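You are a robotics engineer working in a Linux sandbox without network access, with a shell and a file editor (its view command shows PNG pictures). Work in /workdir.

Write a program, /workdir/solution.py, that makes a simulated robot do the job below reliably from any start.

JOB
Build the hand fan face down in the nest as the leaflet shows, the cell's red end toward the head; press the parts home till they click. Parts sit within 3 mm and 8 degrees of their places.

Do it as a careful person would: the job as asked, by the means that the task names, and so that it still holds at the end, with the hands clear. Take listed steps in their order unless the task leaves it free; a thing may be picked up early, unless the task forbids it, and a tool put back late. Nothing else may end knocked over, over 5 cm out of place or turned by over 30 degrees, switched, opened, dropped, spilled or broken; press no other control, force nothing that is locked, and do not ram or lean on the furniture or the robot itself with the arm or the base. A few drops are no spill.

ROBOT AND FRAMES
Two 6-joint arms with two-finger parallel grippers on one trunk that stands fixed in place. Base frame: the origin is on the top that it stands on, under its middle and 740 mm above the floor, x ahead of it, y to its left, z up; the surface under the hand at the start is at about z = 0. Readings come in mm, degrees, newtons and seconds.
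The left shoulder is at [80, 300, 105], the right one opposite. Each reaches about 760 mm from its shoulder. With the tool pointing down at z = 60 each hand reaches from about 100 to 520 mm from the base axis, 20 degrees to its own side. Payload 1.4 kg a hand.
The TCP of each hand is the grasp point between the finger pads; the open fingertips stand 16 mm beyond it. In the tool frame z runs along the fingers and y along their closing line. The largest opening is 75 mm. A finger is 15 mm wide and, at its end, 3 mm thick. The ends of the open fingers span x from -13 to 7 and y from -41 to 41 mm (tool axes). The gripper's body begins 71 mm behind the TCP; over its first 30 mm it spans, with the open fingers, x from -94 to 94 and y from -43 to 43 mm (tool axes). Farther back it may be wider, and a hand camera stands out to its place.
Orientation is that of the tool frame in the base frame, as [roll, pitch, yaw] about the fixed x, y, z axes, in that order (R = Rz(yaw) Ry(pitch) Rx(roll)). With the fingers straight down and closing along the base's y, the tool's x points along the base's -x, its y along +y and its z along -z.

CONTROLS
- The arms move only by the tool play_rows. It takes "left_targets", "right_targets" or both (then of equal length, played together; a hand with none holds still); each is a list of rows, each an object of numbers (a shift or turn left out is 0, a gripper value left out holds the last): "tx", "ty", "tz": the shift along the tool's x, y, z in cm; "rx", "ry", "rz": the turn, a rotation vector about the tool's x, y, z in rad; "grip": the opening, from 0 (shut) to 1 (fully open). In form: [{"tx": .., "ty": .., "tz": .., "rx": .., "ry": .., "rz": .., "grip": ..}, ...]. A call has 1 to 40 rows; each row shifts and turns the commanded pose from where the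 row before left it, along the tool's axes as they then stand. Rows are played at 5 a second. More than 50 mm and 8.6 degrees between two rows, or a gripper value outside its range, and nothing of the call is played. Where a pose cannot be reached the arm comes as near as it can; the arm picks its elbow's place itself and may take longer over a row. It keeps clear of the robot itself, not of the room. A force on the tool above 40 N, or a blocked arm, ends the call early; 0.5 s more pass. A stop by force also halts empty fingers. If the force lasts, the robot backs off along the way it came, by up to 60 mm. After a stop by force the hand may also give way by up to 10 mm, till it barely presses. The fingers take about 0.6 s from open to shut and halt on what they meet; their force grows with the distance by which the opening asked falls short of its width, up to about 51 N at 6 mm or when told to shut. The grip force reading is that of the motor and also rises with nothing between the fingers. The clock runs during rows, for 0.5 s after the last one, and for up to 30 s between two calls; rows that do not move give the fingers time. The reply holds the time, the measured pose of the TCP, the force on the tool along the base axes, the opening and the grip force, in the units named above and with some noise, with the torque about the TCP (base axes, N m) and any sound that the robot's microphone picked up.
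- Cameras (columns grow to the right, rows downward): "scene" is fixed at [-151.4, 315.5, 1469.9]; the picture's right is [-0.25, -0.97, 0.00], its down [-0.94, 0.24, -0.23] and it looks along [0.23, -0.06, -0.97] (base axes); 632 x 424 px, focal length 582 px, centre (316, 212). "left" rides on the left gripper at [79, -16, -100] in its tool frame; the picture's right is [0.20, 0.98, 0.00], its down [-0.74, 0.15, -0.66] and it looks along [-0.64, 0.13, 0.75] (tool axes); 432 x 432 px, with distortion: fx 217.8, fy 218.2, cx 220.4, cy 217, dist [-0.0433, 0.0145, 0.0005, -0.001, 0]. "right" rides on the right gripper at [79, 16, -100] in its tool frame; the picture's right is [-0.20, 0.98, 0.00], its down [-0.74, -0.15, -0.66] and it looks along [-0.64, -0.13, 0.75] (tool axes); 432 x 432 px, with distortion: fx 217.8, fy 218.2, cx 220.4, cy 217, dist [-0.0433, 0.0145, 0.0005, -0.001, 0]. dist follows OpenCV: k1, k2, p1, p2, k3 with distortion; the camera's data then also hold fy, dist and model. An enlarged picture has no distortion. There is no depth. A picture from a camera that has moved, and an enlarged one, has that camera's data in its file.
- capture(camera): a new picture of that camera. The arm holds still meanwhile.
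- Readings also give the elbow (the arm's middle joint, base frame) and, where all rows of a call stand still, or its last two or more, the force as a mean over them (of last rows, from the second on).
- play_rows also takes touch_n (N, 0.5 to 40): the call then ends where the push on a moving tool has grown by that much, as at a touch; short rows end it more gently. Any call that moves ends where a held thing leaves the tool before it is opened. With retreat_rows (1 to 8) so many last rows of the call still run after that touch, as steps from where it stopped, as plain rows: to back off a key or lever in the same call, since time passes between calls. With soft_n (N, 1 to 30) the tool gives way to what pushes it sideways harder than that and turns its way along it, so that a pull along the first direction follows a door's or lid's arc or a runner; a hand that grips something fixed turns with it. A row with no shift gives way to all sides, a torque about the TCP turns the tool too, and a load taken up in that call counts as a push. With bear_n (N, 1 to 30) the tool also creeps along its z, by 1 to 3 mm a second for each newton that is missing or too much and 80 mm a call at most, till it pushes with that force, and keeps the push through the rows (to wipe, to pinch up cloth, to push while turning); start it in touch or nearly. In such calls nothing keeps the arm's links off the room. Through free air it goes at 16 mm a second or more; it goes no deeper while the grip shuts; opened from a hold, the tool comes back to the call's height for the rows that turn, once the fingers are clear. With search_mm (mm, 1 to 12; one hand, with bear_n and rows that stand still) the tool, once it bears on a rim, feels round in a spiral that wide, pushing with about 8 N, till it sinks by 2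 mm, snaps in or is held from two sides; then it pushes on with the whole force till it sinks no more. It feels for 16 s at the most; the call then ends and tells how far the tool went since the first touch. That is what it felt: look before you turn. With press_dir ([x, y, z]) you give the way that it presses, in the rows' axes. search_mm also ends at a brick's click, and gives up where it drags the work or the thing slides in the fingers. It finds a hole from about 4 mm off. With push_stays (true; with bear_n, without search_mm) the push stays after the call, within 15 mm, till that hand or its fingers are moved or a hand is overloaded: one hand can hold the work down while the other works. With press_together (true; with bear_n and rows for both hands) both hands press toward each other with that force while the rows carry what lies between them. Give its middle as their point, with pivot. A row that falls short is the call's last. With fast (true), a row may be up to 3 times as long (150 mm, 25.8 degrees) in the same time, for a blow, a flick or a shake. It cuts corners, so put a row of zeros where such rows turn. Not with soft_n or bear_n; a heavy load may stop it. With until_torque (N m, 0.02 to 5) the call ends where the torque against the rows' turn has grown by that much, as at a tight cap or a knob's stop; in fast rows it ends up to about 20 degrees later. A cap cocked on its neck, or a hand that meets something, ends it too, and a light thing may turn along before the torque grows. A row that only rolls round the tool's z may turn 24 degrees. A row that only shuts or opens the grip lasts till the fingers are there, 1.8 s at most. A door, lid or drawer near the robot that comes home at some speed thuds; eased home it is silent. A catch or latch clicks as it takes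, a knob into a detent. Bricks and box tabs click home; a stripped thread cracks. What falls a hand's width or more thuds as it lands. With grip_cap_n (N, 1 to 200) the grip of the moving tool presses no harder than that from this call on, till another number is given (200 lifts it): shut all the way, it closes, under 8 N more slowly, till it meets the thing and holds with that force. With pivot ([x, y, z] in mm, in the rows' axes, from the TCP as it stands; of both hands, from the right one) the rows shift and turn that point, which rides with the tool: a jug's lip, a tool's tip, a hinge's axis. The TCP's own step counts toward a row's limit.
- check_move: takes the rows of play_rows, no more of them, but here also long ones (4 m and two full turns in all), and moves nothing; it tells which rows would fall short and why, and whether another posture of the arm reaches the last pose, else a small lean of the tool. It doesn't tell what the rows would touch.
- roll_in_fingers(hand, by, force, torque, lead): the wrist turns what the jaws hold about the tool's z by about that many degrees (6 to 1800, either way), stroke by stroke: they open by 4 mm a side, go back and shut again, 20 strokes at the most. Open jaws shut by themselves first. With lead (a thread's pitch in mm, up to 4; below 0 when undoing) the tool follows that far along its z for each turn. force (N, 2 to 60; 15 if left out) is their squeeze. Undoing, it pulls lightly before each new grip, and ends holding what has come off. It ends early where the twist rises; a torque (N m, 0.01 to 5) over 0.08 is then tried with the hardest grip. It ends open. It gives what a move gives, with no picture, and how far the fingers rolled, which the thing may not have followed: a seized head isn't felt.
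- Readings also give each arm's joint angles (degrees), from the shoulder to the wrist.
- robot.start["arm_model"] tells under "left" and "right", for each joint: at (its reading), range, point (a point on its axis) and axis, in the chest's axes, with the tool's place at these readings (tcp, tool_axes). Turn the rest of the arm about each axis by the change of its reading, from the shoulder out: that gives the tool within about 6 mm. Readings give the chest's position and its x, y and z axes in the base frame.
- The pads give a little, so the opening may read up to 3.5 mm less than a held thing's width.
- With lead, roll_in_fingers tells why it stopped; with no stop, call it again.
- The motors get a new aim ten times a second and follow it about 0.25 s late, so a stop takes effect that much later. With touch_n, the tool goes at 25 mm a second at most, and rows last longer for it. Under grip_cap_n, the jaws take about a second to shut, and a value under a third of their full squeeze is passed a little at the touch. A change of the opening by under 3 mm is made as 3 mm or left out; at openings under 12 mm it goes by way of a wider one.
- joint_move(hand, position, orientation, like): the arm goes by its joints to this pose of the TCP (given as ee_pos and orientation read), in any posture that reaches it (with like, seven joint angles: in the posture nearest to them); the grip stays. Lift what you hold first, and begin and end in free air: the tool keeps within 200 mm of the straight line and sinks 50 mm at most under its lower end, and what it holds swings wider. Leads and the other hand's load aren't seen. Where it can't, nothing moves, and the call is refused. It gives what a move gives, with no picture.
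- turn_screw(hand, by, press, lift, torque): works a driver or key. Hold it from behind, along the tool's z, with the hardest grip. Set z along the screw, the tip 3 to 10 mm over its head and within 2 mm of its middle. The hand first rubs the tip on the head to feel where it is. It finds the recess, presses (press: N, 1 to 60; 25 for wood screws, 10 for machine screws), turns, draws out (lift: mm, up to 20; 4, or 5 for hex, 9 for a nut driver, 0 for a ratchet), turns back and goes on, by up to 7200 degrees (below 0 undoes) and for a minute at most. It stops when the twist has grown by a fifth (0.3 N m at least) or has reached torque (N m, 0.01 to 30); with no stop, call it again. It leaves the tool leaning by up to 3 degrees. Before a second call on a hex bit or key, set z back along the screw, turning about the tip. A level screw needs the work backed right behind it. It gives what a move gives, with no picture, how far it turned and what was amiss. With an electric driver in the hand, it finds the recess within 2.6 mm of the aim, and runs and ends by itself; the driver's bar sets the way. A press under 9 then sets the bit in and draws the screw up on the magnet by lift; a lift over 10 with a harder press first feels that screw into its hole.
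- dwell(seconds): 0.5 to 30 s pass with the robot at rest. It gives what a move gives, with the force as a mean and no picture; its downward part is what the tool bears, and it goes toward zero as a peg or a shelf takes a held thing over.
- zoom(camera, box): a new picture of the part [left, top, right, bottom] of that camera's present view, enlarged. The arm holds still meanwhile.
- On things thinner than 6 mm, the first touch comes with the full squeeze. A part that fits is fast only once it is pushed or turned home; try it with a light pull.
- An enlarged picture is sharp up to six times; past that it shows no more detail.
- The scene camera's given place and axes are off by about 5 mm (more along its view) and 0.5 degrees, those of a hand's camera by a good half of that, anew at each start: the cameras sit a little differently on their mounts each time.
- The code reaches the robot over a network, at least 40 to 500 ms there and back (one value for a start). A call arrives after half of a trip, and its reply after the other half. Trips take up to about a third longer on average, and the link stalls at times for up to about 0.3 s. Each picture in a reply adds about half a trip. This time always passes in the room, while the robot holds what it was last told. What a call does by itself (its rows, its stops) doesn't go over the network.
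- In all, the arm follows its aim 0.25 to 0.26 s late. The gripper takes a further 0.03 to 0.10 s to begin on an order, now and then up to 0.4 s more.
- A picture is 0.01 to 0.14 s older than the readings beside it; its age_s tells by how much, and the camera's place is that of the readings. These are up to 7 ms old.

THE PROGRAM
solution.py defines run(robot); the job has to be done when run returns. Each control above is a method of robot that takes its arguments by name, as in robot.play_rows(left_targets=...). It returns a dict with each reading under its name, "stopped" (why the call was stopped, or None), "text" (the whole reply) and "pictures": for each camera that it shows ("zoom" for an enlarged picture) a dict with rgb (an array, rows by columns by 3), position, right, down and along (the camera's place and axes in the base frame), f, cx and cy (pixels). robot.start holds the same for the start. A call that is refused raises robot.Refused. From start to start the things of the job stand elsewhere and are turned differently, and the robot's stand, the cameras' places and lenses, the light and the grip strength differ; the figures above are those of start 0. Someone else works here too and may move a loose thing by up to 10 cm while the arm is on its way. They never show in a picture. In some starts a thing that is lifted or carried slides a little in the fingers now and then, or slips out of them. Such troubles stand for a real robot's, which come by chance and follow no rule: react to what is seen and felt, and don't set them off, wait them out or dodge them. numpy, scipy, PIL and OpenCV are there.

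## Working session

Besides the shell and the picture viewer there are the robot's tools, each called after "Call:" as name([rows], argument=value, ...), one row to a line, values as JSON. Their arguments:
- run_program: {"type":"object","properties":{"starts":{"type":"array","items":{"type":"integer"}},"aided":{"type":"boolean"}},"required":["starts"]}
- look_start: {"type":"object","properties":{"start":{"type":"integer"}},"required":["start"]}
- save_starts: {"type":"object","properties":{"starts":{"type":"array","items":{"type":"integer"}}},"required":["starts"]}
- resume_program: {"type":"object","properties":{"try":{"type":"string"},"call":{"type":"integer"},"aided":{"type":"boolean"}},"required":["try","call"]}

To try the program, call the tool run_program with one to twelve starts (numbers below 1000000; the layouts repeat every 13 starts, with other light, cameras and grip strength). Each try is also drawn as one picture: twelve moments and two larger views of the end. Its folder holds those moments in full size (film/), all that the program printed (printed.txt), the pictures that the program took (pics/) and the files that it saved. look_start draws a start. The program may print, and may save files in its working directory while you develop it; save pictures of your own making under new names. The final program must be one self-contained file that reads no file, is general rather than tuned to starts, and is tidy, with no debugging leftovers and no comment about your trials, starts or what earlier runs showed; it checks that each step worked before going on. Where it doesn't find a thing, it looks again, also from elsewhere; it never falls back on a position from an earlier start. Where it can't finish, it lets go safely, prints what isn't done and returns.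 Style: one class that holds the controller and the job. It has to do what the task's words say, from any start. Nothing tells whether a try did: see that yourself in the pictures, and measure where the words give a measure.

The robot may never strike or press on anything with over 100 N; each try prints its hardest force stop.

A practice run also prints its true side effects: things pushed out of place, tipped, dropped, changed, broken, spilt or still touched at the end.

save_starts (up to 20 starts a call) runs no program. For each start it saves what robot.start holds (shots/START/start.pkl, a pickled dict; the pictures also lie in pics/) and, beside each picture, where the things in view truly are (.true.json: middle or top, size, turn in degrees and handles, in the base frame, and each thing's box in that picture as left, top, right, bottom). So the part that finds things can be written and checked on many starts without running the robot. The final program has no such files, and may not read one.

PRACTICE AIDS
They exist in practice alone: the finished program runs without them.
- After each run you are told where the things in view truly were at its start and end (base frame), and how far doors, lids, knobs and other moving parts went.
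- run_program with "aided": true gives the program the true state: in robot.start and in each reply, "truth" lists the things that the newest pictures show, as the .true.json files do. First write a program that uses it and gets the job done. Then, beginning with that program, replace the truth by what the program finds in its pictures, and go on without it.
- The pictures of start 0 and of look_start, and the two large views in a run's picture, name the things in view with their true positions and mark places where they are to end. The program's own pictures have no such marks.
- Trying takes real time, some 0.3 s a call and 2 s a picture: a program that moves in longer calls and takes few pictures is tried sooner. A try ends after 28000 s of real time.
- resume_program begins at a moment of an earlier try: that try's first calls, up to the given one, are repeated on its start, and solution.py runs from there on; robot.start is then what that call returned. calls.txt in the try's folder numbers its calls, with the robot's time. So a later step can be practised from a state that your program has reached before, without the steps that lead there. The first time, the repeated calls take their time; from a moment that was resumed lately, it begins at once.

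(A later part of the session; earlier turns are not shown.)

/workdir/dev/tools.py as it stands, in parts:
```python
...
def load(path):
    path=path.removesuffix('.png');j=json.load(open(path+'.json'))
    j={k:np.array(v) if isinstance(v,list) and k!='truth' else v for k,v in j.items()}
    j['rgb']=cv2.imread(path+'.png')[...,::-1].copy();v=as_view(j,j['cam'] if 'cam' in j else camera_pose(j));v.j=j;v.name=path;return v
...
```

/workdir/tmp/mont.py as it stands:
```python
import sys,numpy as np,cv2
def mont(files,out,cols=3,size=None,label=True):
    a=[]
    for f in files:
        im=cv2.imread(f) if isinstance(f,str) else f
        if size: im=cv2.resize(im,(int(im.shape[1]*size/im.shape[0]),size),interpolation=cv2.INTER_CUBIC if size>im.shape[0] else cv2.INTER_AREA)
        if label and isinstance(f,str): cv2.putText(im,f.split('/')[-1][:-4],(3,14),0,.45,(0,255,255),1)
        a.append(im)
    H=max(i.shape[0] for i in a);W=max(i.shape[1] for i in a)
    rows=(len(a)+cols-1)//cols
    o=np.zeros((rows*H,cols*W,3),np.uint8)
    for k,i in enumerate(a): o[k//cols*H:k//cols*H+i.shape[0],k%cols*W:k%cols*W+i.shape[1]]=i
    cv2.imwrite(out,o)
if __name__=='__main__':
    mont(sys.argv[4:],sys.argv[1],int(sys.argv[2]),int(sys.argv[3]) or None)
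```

```bash
cd /workdir && ls start0 start0/pics runs/014_start9/my | head -250 | tr '\n' ' '; cat tmp/kin4.py; python3 -c "
import json
j=json.load(open('shots/9/pics/000_scene.true.json'))
print(j.keys())
for t in j['things']: print({k:v for k,v in t.items() if k not in('box',)})
"
```

```text
runs/014_start9/my: board0.json board0.png board1.json board1.png board2.json board2.png board3.json board3.png board4.json board4.png board5.json board5.png cell0.json cell0.png cell1.json cell1.png cell2.json cell2.png cell3.json cell3.png cell4.json cell4.png cell5.json cell5.png clamp0.json clamp0.png clamp1.json clamp1.png clamp2.json clamp2.png clamp3.json clamp3.png clamp4.json clamp4.png clamp5.json clamp5.png framea0.json framea0.png framea1.json framea1.png framea2.json framea2.png framea3.json framea3.png framea4.json framea4.png frameb0.json frameb0.png frameb1.json frameb1.png frameb2.json frameb2.png frameb3.json frameb3.png grille0.json grille0.png grille1.json grille1.png grille2.json grille2.png grille3.json grille3.png grille4.json grille4.png grille5.json grille5.png housing0.json housing0.png housing1.json housing1.png housing2.json housing2.png housing3.json housing3.png housing4.json housing4.png housing5.json housing5.png loop0.json loop0.png loop1.json loop1.png loop2.json loop2.png loop3.json loop3.png loop4.json loop4.png loop5.json loop5.png motor0.json motor0.png motor1.json motor1.png motor2.json motor2.png motor3.json motor3.png motor4.json motor4.png motor5.json motor5.png pallet0.json pallet0.png pallet1.json pallet1.png pallet2.json pallet2.png ring0.json ring0.png ring1.json ring1.png ring2.json ring2.png ring3.json ring3.png ring4.json ring4.png ring5.json ring5.png scene.json scene.png sweep_left0.json sweep_left0.png sweep_left1.json sweep_left1.png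 sweep_left2.json sweep_left2.png sweep_left3.json sweep_left3.png sweep_left4.json sweep_left4.png sweep_left5.json sweep_left5.png sweep_left6.json sweep_left6.png sweep_right0.json sweep_right0.png sweep_right1.json sweep_right1.png sweep_right2.json sweep_right2.png sweep_right3.json sweep_right3.png sweep_right4.json sweep_right4.png sweep_right5.json sweep_right5.png sweep_right6.json sweep_right6.png  start0: pics  start0/pics: 000_left.json 000_left.png 000_right.json 000_right.png 000_scene.json 000_scene.png exec(open('dev/tools.py').read())
sets=pickle.load(open('tmp/sets.pk','rb'))
def torques(base,q):
    ch=arm_chain(base,q);T=tool_pose(base,q);r=lambda p:((p[:2]-base)@[np.cos(np.radians(q[0])),np.sin(np.radians(q[0]))])
    com=apply(T,[-35,0,-105]);m=[(1.2,(ch[0]+ch[1])/2),(1.0,(ch[1]+ch[2])/2),(.8,ch[3]),(.8,com)]
    t=[sum(w*(r(p)-r(ch[k])) for w,p in m[k:])*.0098 for k in range(3)]
    return np.array([0,*t,-.8*.0098*((com-ch[3])[:2]@[-np.sin(np.radians(q[0])),np.cos(np.radians(q[0]))])*-1,0])
G={'back':np.array([.3,.3,.3,.3,.3,.3]),'sag':np.array([.3,.3,1,1]),'tilt':np.array([1.,1,3]),'fing':np.array([2.,2.]),'link':np.array([2.,2,2,2])}
def solve(sub,opts):
  for s,S,arms,N in sub:
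    sides=list(arms);fing=s<100
    sig=np.r_[.7,.7,1,2,2,2,([1,.5,1] if fing else [5,3,5]),np.radians([.25]*3),*[G[o] for o in opts]];n=len(sig)
    tq=[torques(arms[x[0]][0],x[1]) for x in S]
    def res(x,raw=False):
        Nn=pose([x[0],x[1],0],rot('z',x[2]));out=[]
        for (side,q,d,seen,w),t in zip(S,tq):
            k=sides.index(side);v=x[3+n*k:3+n*k+n]*sig;base,M=arms[side];qq=q+v[:6];i=12;B=np.eye(4)
            for o in opts:
                p=v[i:i+len(G[o])];i+=len(p)
                if o=='back':qq=qq-p*d
                if o=='sag':qq=qq+np.r_[0,p,0]*t
                if o=='tilt':B=pose([*base,p[2]])@spin('xy',p[:2])@pose([*-base,0])
            o=offset(Nn,B@tool_pose(base,qq)@pose(v[6:9],turn(v[9:12]))@M@seen);out.append(o*[1,1,1,57.3,57.3,57.3] if raw else w@o)
        return np.array(out) if raw else np.concatenate([x[3:]]+out)
    r=least_squares(res,np.r_[N[:2,3],heading(N),np.zeros(n*len(sides))],loss='soft_l1',f_scale=2.5)
    print(s,opts,'cost %.0f'%r.cost,res(r.x,True).std(0))
    if opts:
      for k,side in enumerate(sides): v=r.x[3+n*k:3+n*k+n]*sig;print('     ',side[0],v[:9],'|',v[12:])
if __name__=='__main__':
  solve(sets,[]);solve(sets,['back']);solve(sets,['back','tilt']);solve(sets[2:],['back','sag'])
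dict_keys(['time_s', 'things'])
{'name': 'front housing', 'centre': [352.0, 278.0, 13.0], 'size': [59.0, 59.0, 26.0], 'yaw': 117.0, 'tilt': 0, 'foot_top_z': [0.0, 26.0]}
{'name': 'round grille', 'centre': [221.0, 40.0, 6.0], 'size': [54.0, 54.0, 13.0], 'yaw': 19.0, 'tilt': 0, 'foot_top_z': [0.0, 13.0]}
{'name': 'copper heat sink', 'centre': [407.0, 182.0, 5.0], 'size': [20.0, 20.0, 9.0], 'yaw': -95.0, 'tilt': 0, 'foot_top_z': [0.0, 9.0]}
{'name': 'small motor', 'centre': [219.0, 499.0, 8.0], 'size': [15.0, 15.0, 21.0], 'yaw': 65.0, 'tilt': 90, 'foot_top_z': [0.0, 15.0]}
{'name': 'small rotor', 'centre': [408.0, 501.0, 8.0], 'size': [39.0, 39.0, 17.0], 'yaw': -34.0, 'tilt': 0, 'foot_top_z': [0.0, 17.0]}
{'name': 'bare frame', 'centre': [139.0, 141.0, 9.0], 'size': [54.0, 157.0, 17.0], 'yaw': -91.0, 'tilt': 1, 'foot_top_z': [0.0, 18.0]}
{'name': 'driver board', 'centre': [225.0, 336.0, 19.0], 'size': [26.0, 22.0, 10.0], 'yaw': -86.0, 'tilt': 0, 'foot_top_z': [14.0, 24.0]}
{'name': 'banded cell', 'centre': [113.0, -36.0, 9.0], 'size': [18.0, 65.0, 18.0], 'yaw': -126.0, 'tilt': 0, 'foot_top_z': [0.0, 18.0]}
{'name': 'cell clamp', 'centre': [124.0, 58.0, 6.0], 'size': [25.0, 14.0, 12.0], 'yaw': -143.0, 'tilt': 0, 'foot_top_z': [0.0, 12.0]}
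{'name': 'wire loop', 'centre': [228.0, 286.0, 16.0], 'size': [31.0, 33.0, 4.0], 'yaw': -86.0, 'tilt': 0, 'foot_top_z': [13.0, 18.0]}
{'name': 'open back shell', 'centre': [412.0, 51.0, 17.0], 'size': [62.0, 160.0, 45.0], 'yaw': 3.0, 'tilt': 6, 'foot_top_z': [-14.0, 49.0]}
{'name': 'trim ring', 'centre': [210.0, -102.0, 5.0], 'size': [59.0, 59.0, 11.0], 'yaw': 141.0, 'tilt': 0, 'foot_top_z': [0.0, 11.0]}
{'name': 'parts pallet', 'centre': [225.0, 336.0, 8.0], 'size': [150.0, 56.0, 16.0], 'yaw': -86.0, 'tilt': 0, 'foot_top_z': [0.0, 16.0]}
{'name': 'carton of trim rings', 'centre': [599.0, -345.0, 55.0], 'size': [170.0, 220.0, 110.0], 'yaw': -88.0, 'tilt': 0, 'foot_top_z': [0.0, 110.0]}
{'name': 'hand fan leaflet', 'centre': [588.0, 160.0, 133.0], 'size': [420.0, 193.0, 265.0], 'yaw': -90.0, 'tilt': 0, 'foot_top_z': [0.0, 265.0]}
{'name': 'carton of rotors', 'centre': [593.0, -155.0, 85.0], 'size': [170.0, 220.0, 170.0], 'yaw': -89.0, 'tilt': 0, 'foot_top_z': [0.0, 170.0]}
```

View /workdir/start0/pics/000_scene.png

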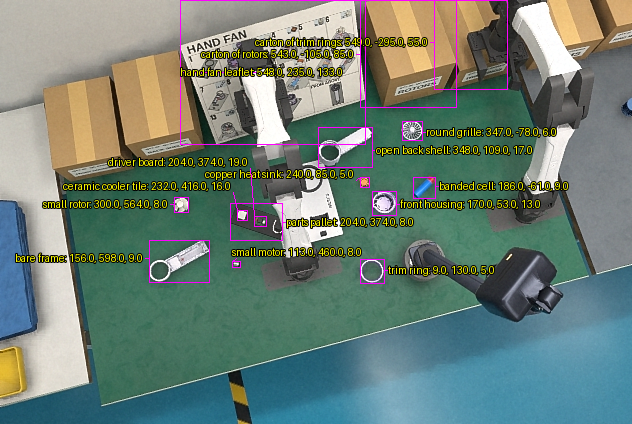

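```bash
cd /workdir && python3 tmp/mont.py tmp/a.png 3 560 runs/014_start9/my/housing?.png && python3 tmp/mont.py tmp/b.png 3 560 runs/014_start9/my/framea?.png runs/014_start9/my/frameb?.png; ls runs/014_start11/my/*.png | xargs -n1 basename | tr '\n' ' '; ls runs/00[1-6]*/my 2>/dev/null | head -50 | tr '\n' ' '
```

```text
board0.png board1.png board2.png board3.png board4.png board5.png cell0.png cell1.png cell2.png cell3.png cell4.png cell5.png clamp0.png clamp1.png clamp2.png clamp3.png clamp4.png clamp5.png framea0.png framea1.png framea2.png framea3.png framea4.png frameb0.png frameb1.png frameb2.png frameb3.png grille0.png grille1.png grille2.png grille3.png grille4.png grille5.png pallet0.png pallet1.png pallet2.png ring0.png ring1.png ring2.png ring3.png ring4.png ring5.png rotor0.png rotor1.png rotor2.png rotor3.png rotor4.png rotor5.png scene.png shellb0.png shellb1.png shellb2.png shellb3.png sink0.png sink1.png sink2.png sink3.png sink4.png sink5.png sweep_left0.png sweep_left1.png sweep_left2.png sweep_left3.png sweep_left4.png sweep_left5.png sweep_left6.png sweep_right0.png sweep_right1.png sweep_right2.png sweep_right3.png sweep_right4.png sweep_right5.png sweep_right6.png 
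```

View /workdir/tmp/a.png

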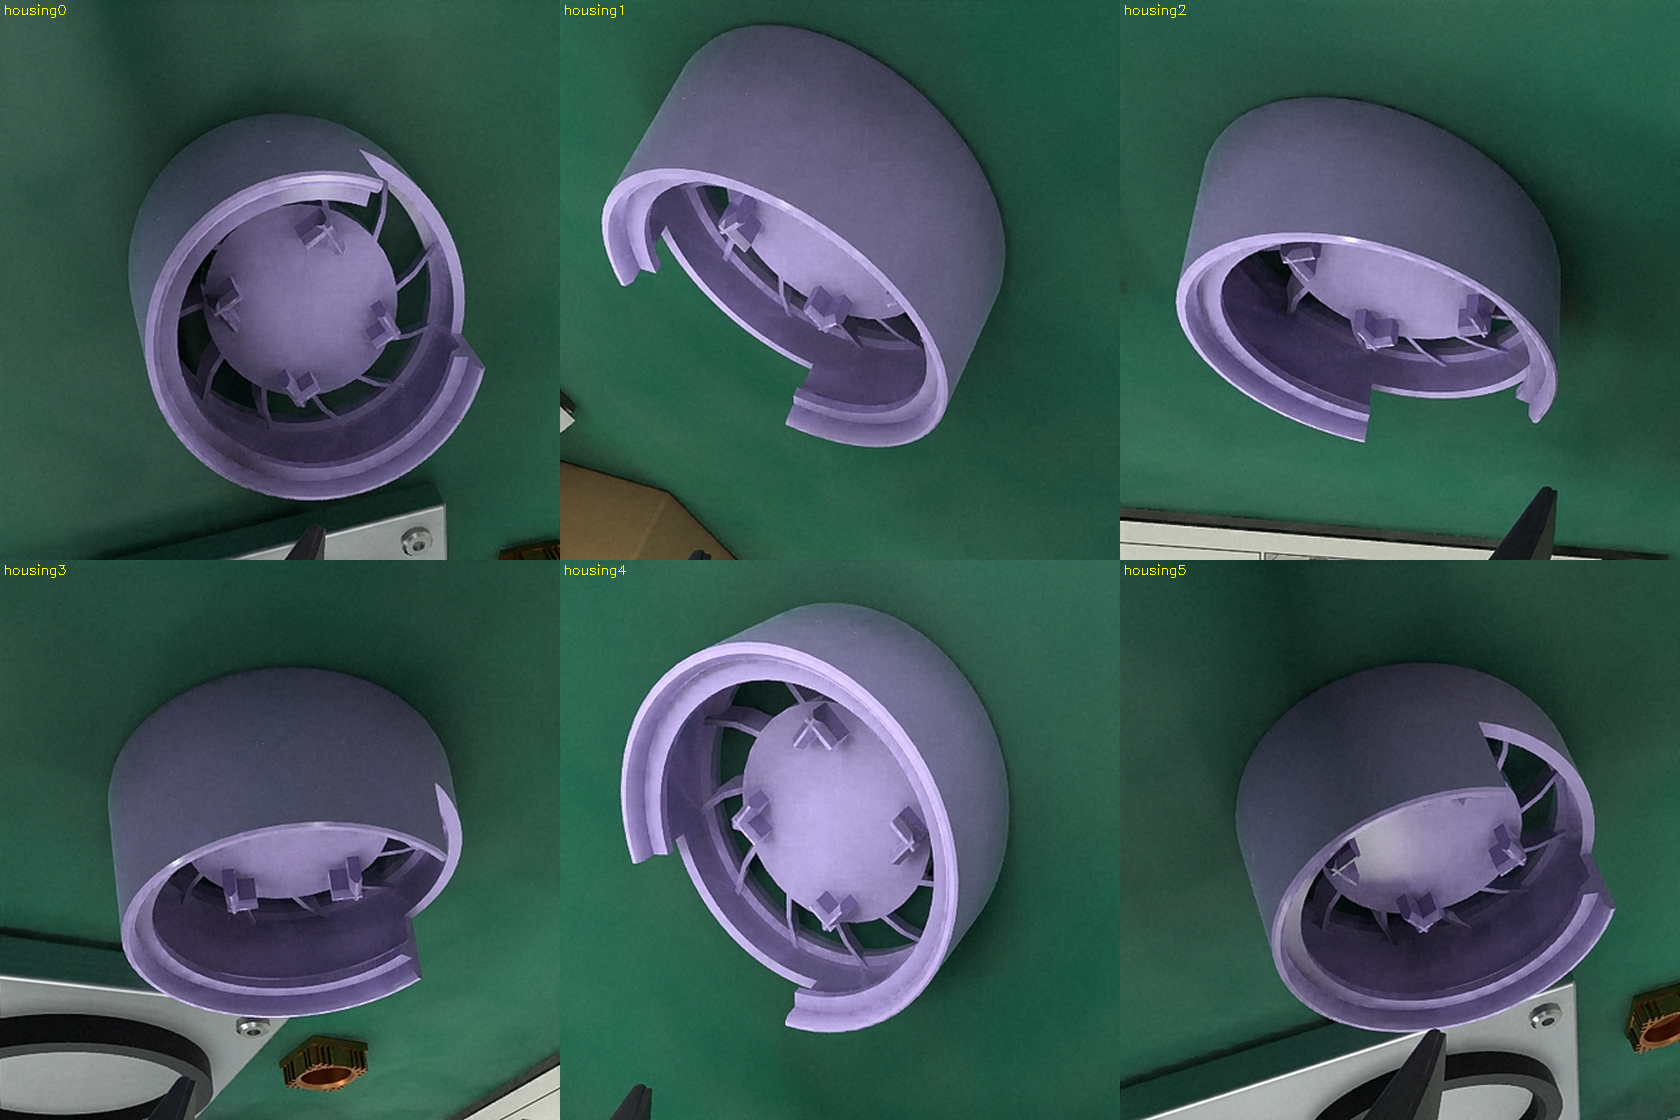

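View /workdir/tmp/b.png

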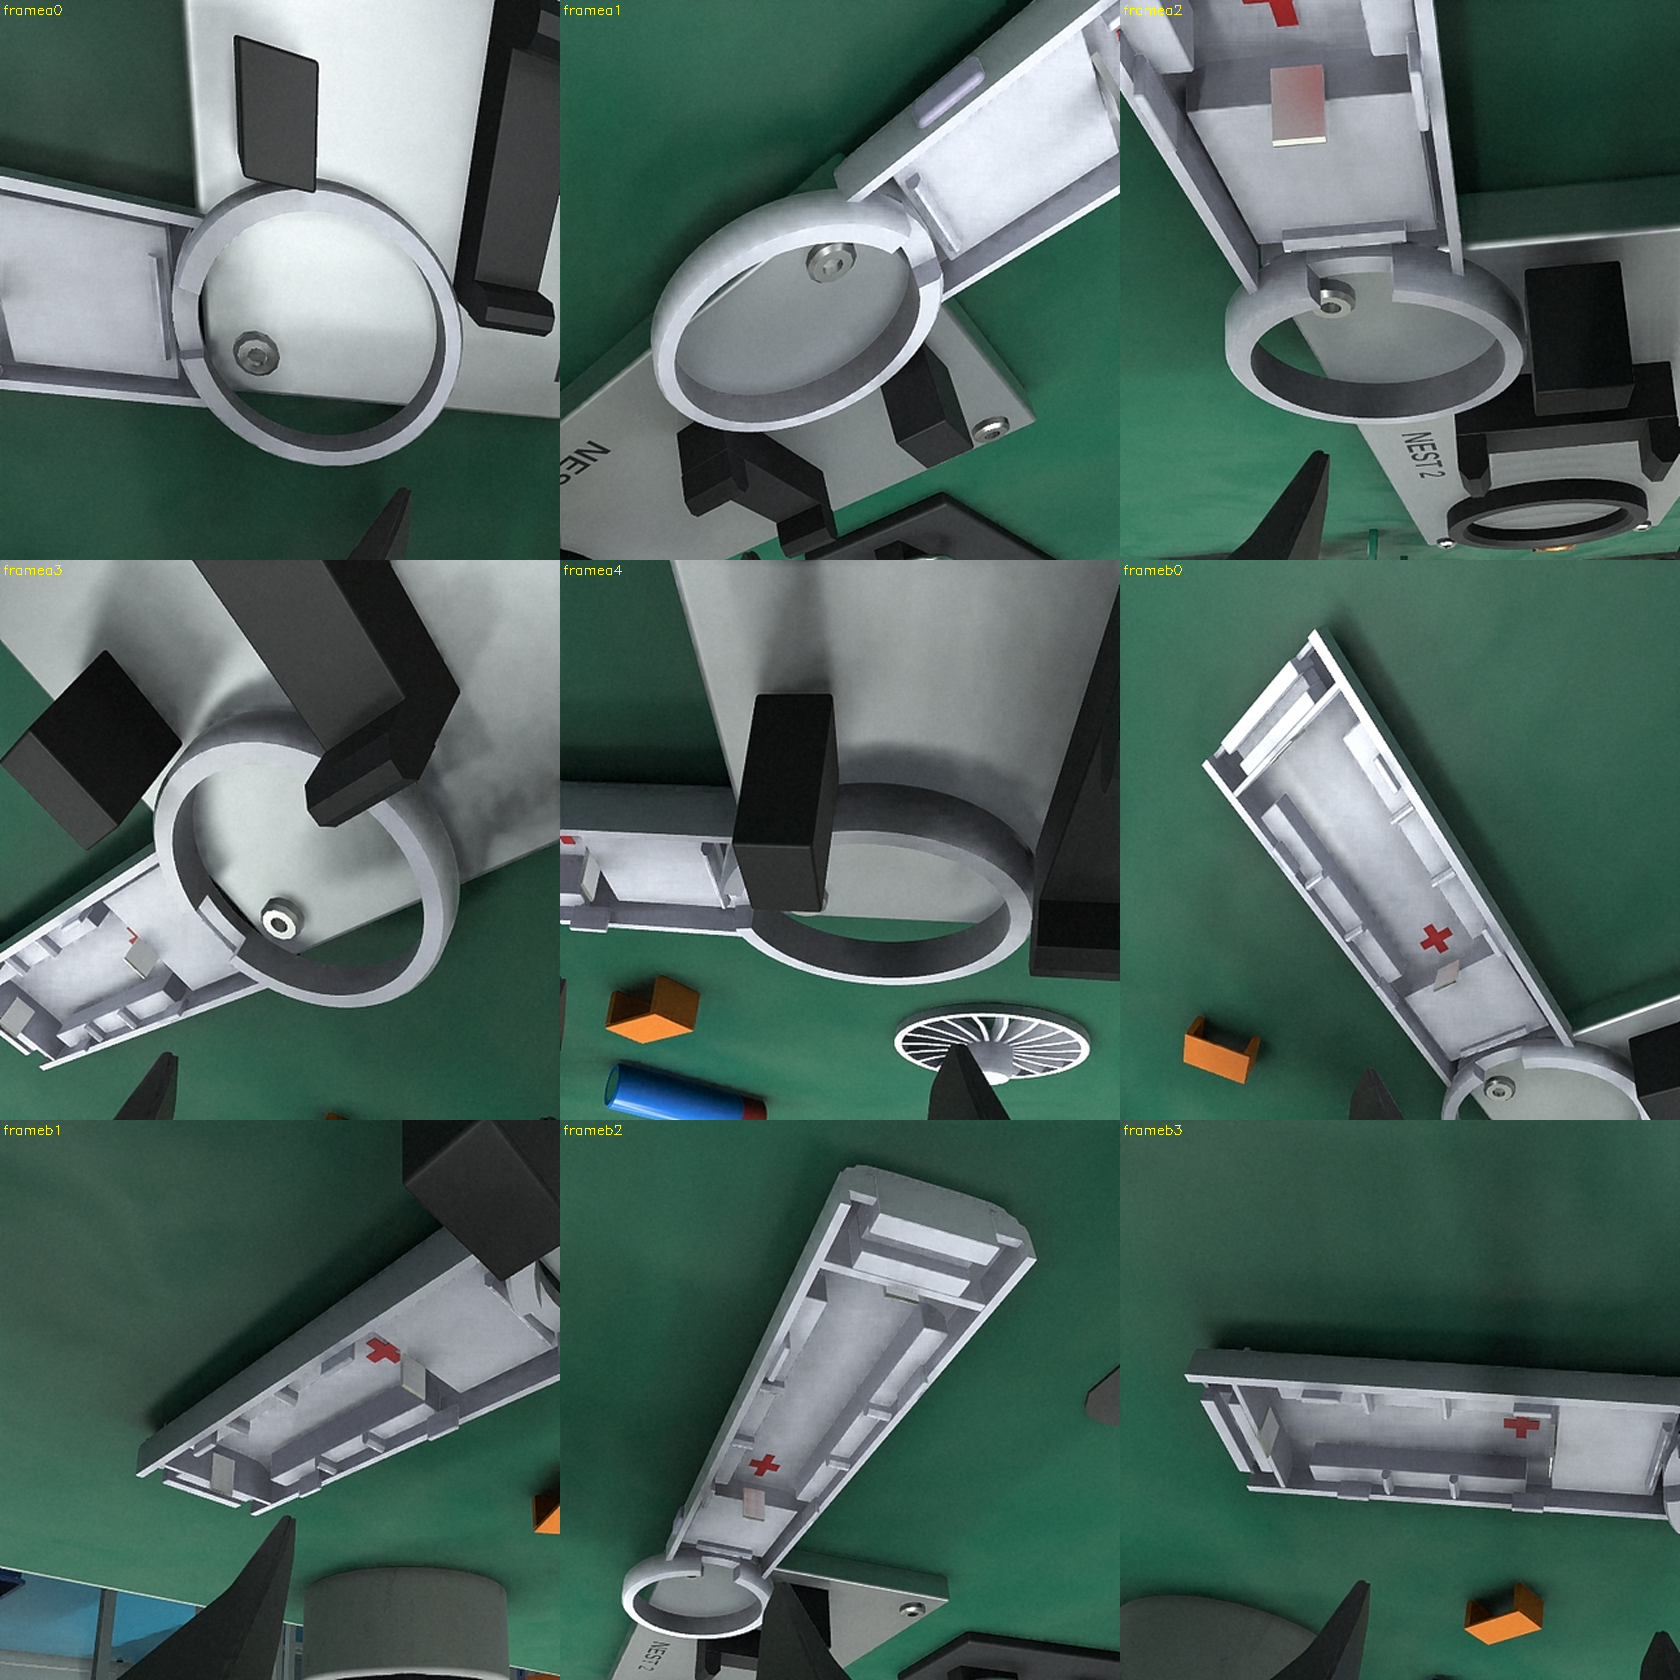

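```bash
cd /workdir && R=runs/014_start9/my; S=runs/014_start11/my; python3 tmp/mont.py tmp/a.png 4 432 $R/board[0-3].png $R/loop[0-3].png $R/motor[0-3].png $R/pallet?.png $S/pallet0.png && python3 tmp/mont.py tmp/b.png 4 432 $S/sink[0-3].png $S/rotor[0-3].png $S/shellb?.png $S/clamp[0-3].png;python3 tmp/mont.py tmp/c.png 4 432 $S/grille[0-3].png $S/ring[0-3].png $S/cell[0-3].png 
```

```text
(no output)
```

View /workdir/tmp/a.png

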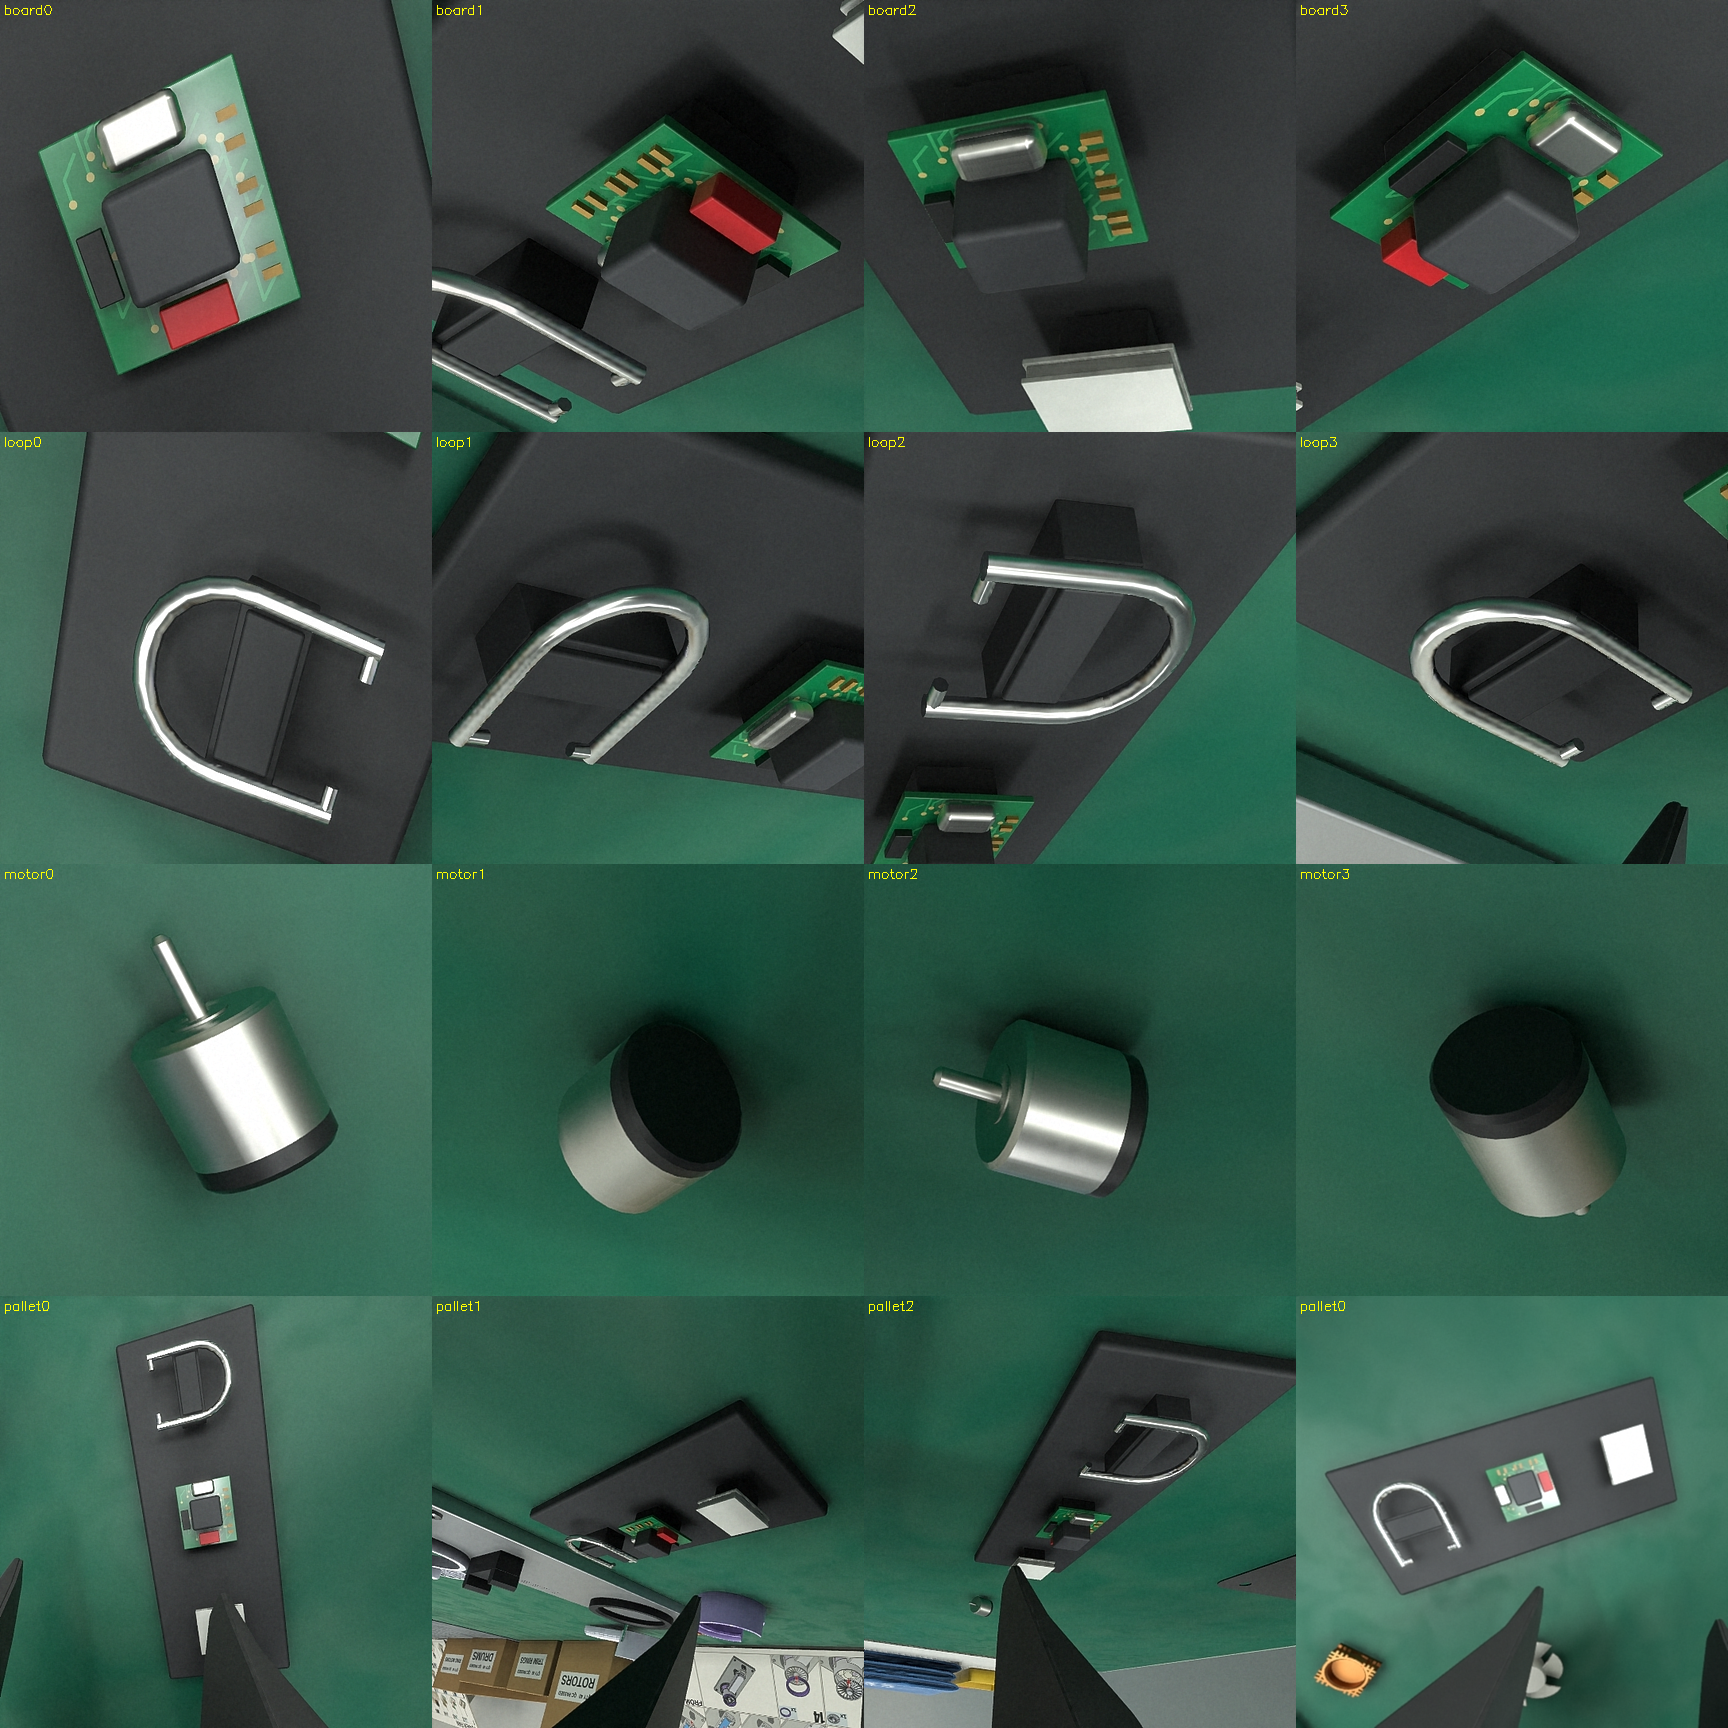

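View /workdir/tmp/b.png

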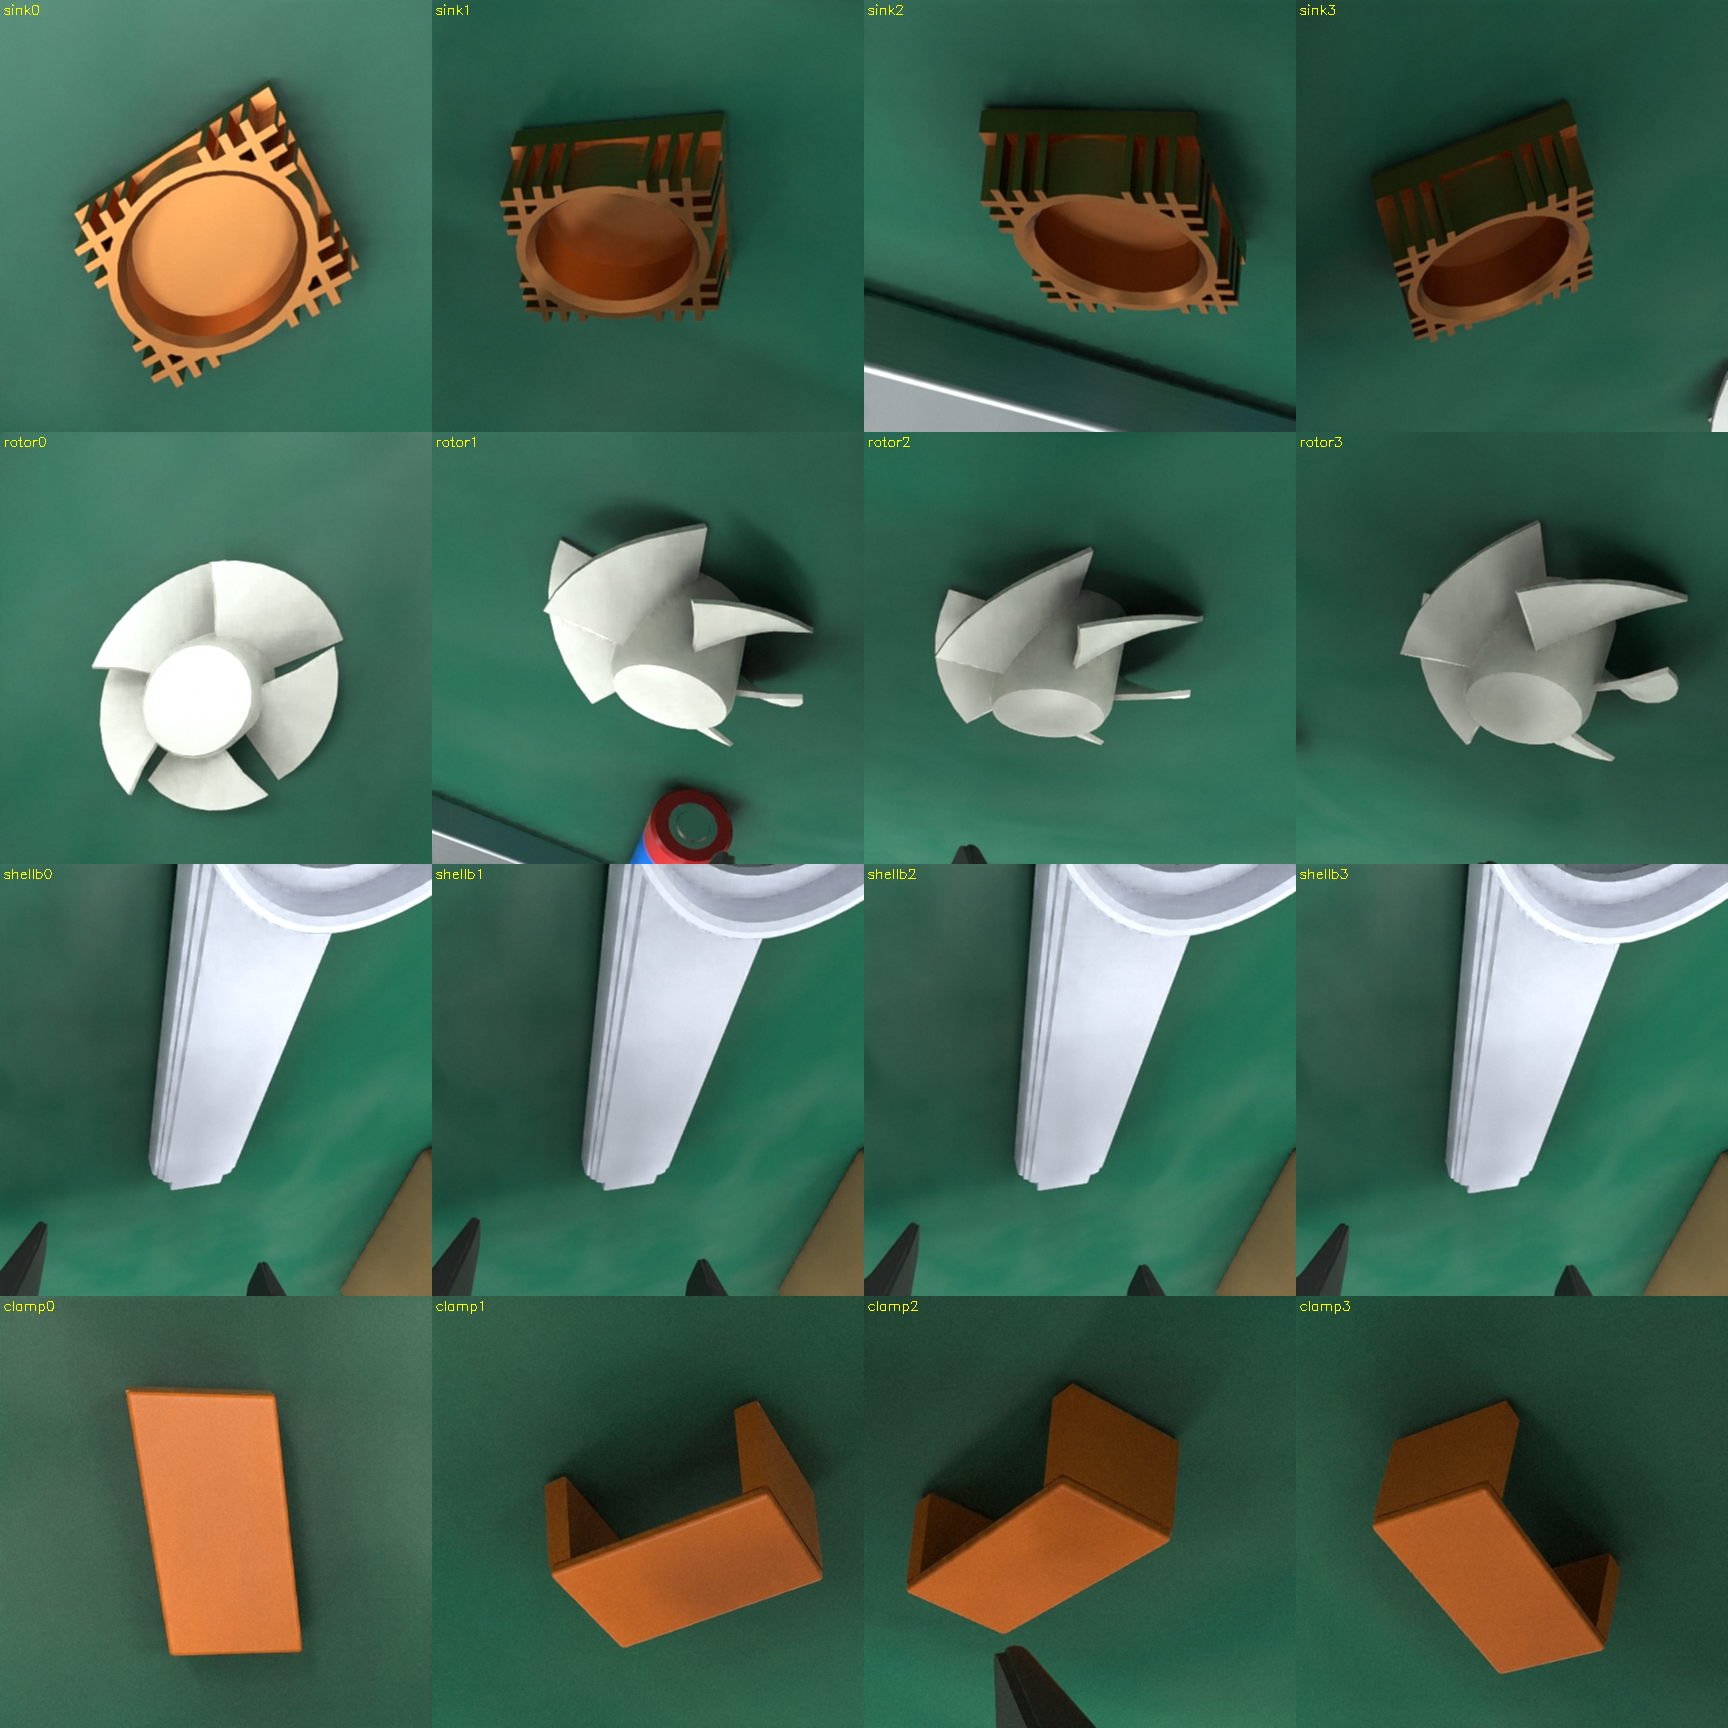

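View /workdir/tmp/c.png

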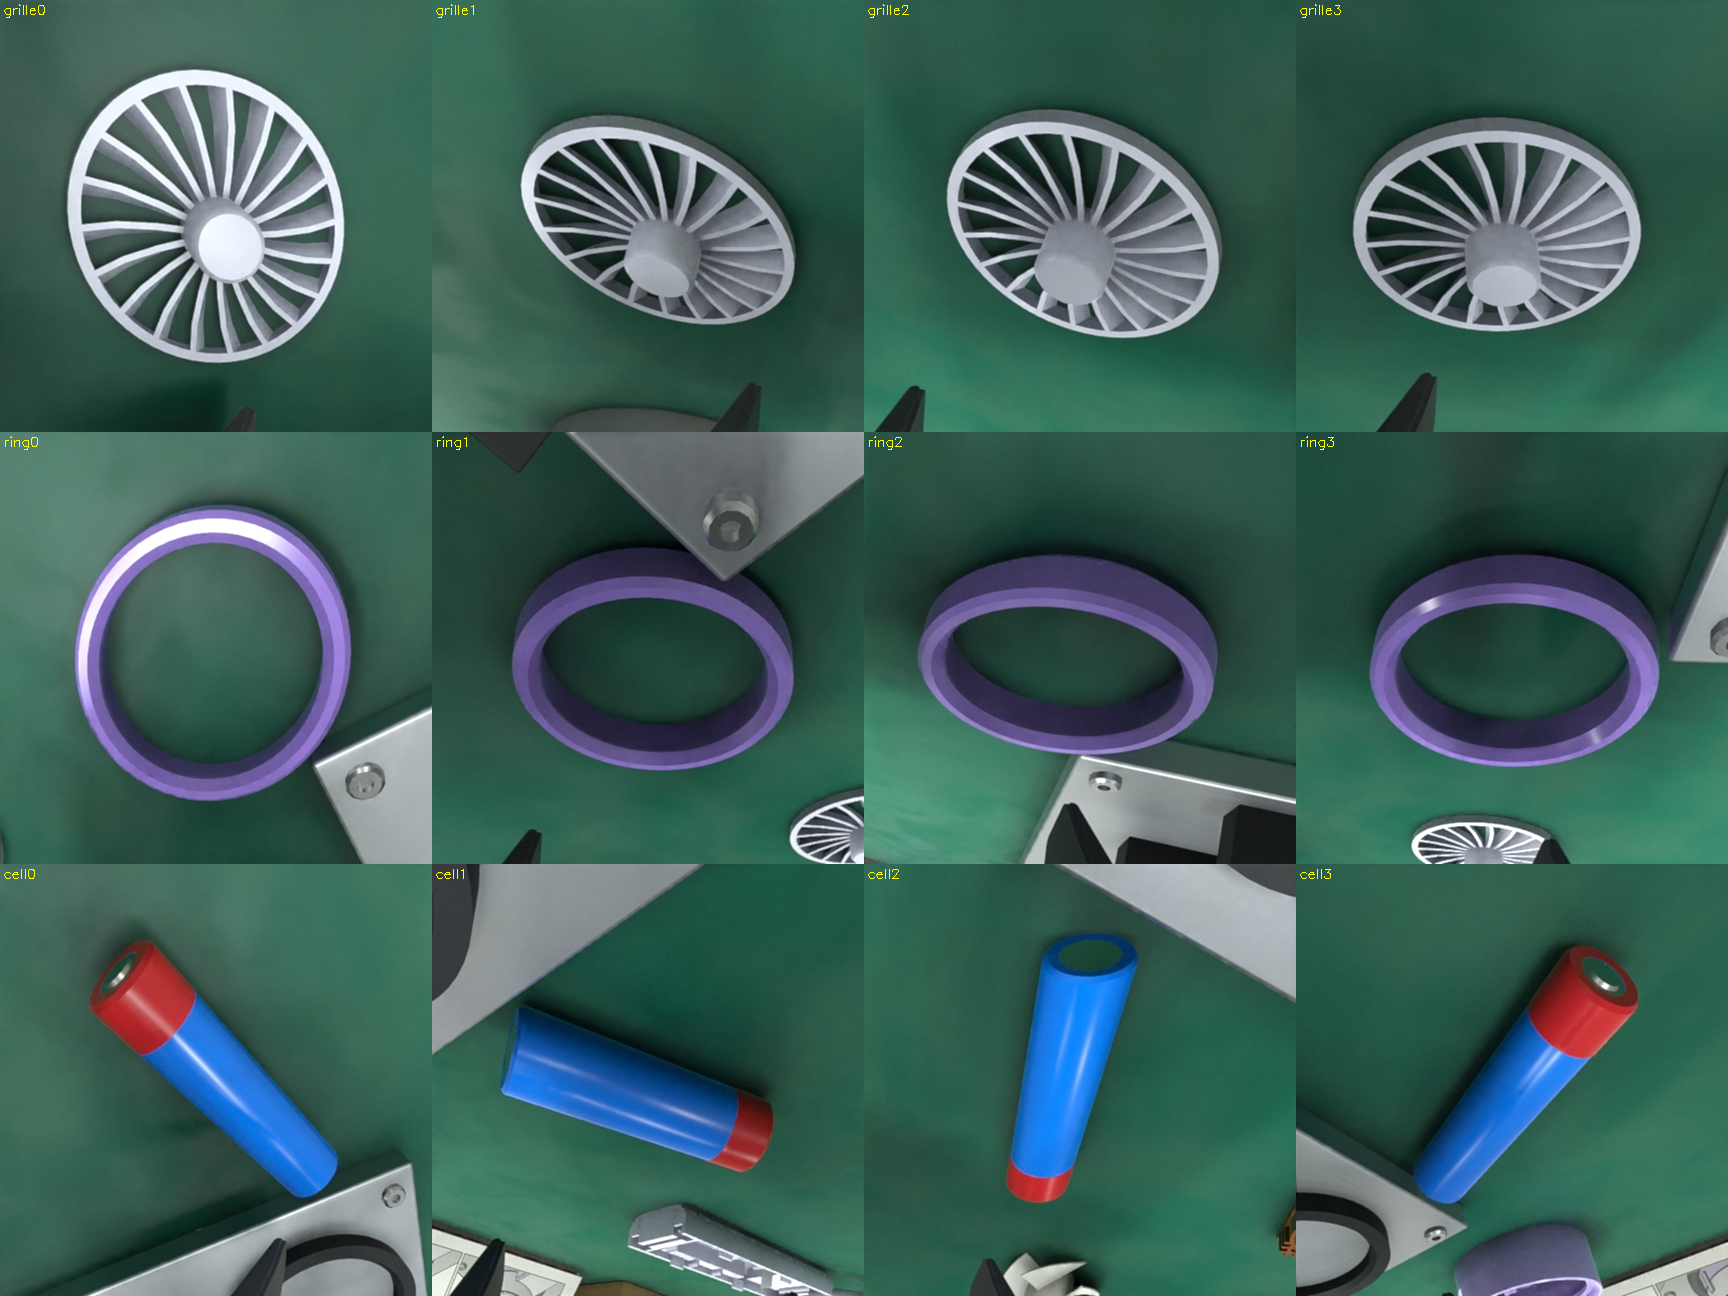

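```bash
cd /workdir && ls runs; for d in runs/00[1-8]*; do echo $d: $(ls $d $d/my $d/pics 2>/dev/null | grep png | tr '\n' ' ' | cut -c1-500); done
```

```text
002_start1
003_start3
004_start3
005_start3
006_start5
007_start5
008_start4
009_start11
009_start12
009_start2
009_start3
009_start4
009_start9
010_start11
010_start3
010_start4
010_start9
011_start5
011_start7
011_start8
012_start11
012_start12
012_start9
013_start11
013_start9
014_start11
014_start9
015_start13
015_start19
runs/002_start1: 000_left.png 000_right.png 000_scene.png
runs/003_start3: film.png 000_left.png 000_right.png 000_scene.png
runs/004_start3: film.png 000_left.png 000_right.png 000_scene.png 003_scene.png
runs/005_start3: film.png 000_left.png 000_right.png 000_scene.png 003_scene.png 004_zoom.png 005_zoom.png 006_zoom.png 007_zoom.png 008_zoom.png 009_zoom.png 010_zoom.png 011_zoom.png
runs/006_start5: film.png 000_left.png 000_right.png 000_scene.png 057_left.png 058_zoom.png 061_left.png 062_zoom.png
runs/007_start5: film.png board0.png board1.png board2.png board3.png cell0.png cell1.png cell2.png cell3.png clamp0.png clamp1.png clamp2.png clamp3.png frame0.png frame1.png frame2.png frame3.png grille0.png grille1.png grille2.png grille3.png grip0.png grip1.png housing0.png housing1.png housing2.png housing3.png loop0.png loop1.png loop2.png loop3.png motor0.png motor1.png motor2.png motor3.png rotor0.png rotor1.png rotor2.png rotor3.png shell0.png sink0.png sink1.png sink2.png sink3.png tile0.png tile1.png
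runs/008_start4: film.png cell0.png cell1.png clamp0.png clamp1.png clamp2.png clamp3.png framea0.png framea1.png framea2.png framea3.png frameb0.png frameb1.png frameb2.png framec0.png framec1.png framec2.png loop0.png loop1.png loop2.png loop3.png nest0.png nest1.png nest2.png nest3.png ring0.png ring1.png ring2.png shell0.png shell1.png shell2.png 000_left.png 000_right.png 000_scene.png 006_zoom.png 008_zoom.png 011_zoom.png 013_zoom.png 017_zoom.png 019_zoom.png 022_zoom.png 025_zoom.png 028_zoom.png 030_zo
```

```bash
cd /workdir && python3 tmp/mont.py tmp/a.png 4 0 runs/005_start3/pics/00[4-9]_zoom.png runs/005_start3/pics/01[01]_zoom.png; python3 tmp/mont.py tmp/b.png 4 432 runs/008_start4/my/shell?.png runs/007_start5/my/shell0.png runs/007_start5/my/tile?.png runs/008_start4/my/framec[01].png; python3 -c "
import cv2;print(cv2.imread('tmp/a.png').shape)"
```

```text
(848, 2528, 3)
```

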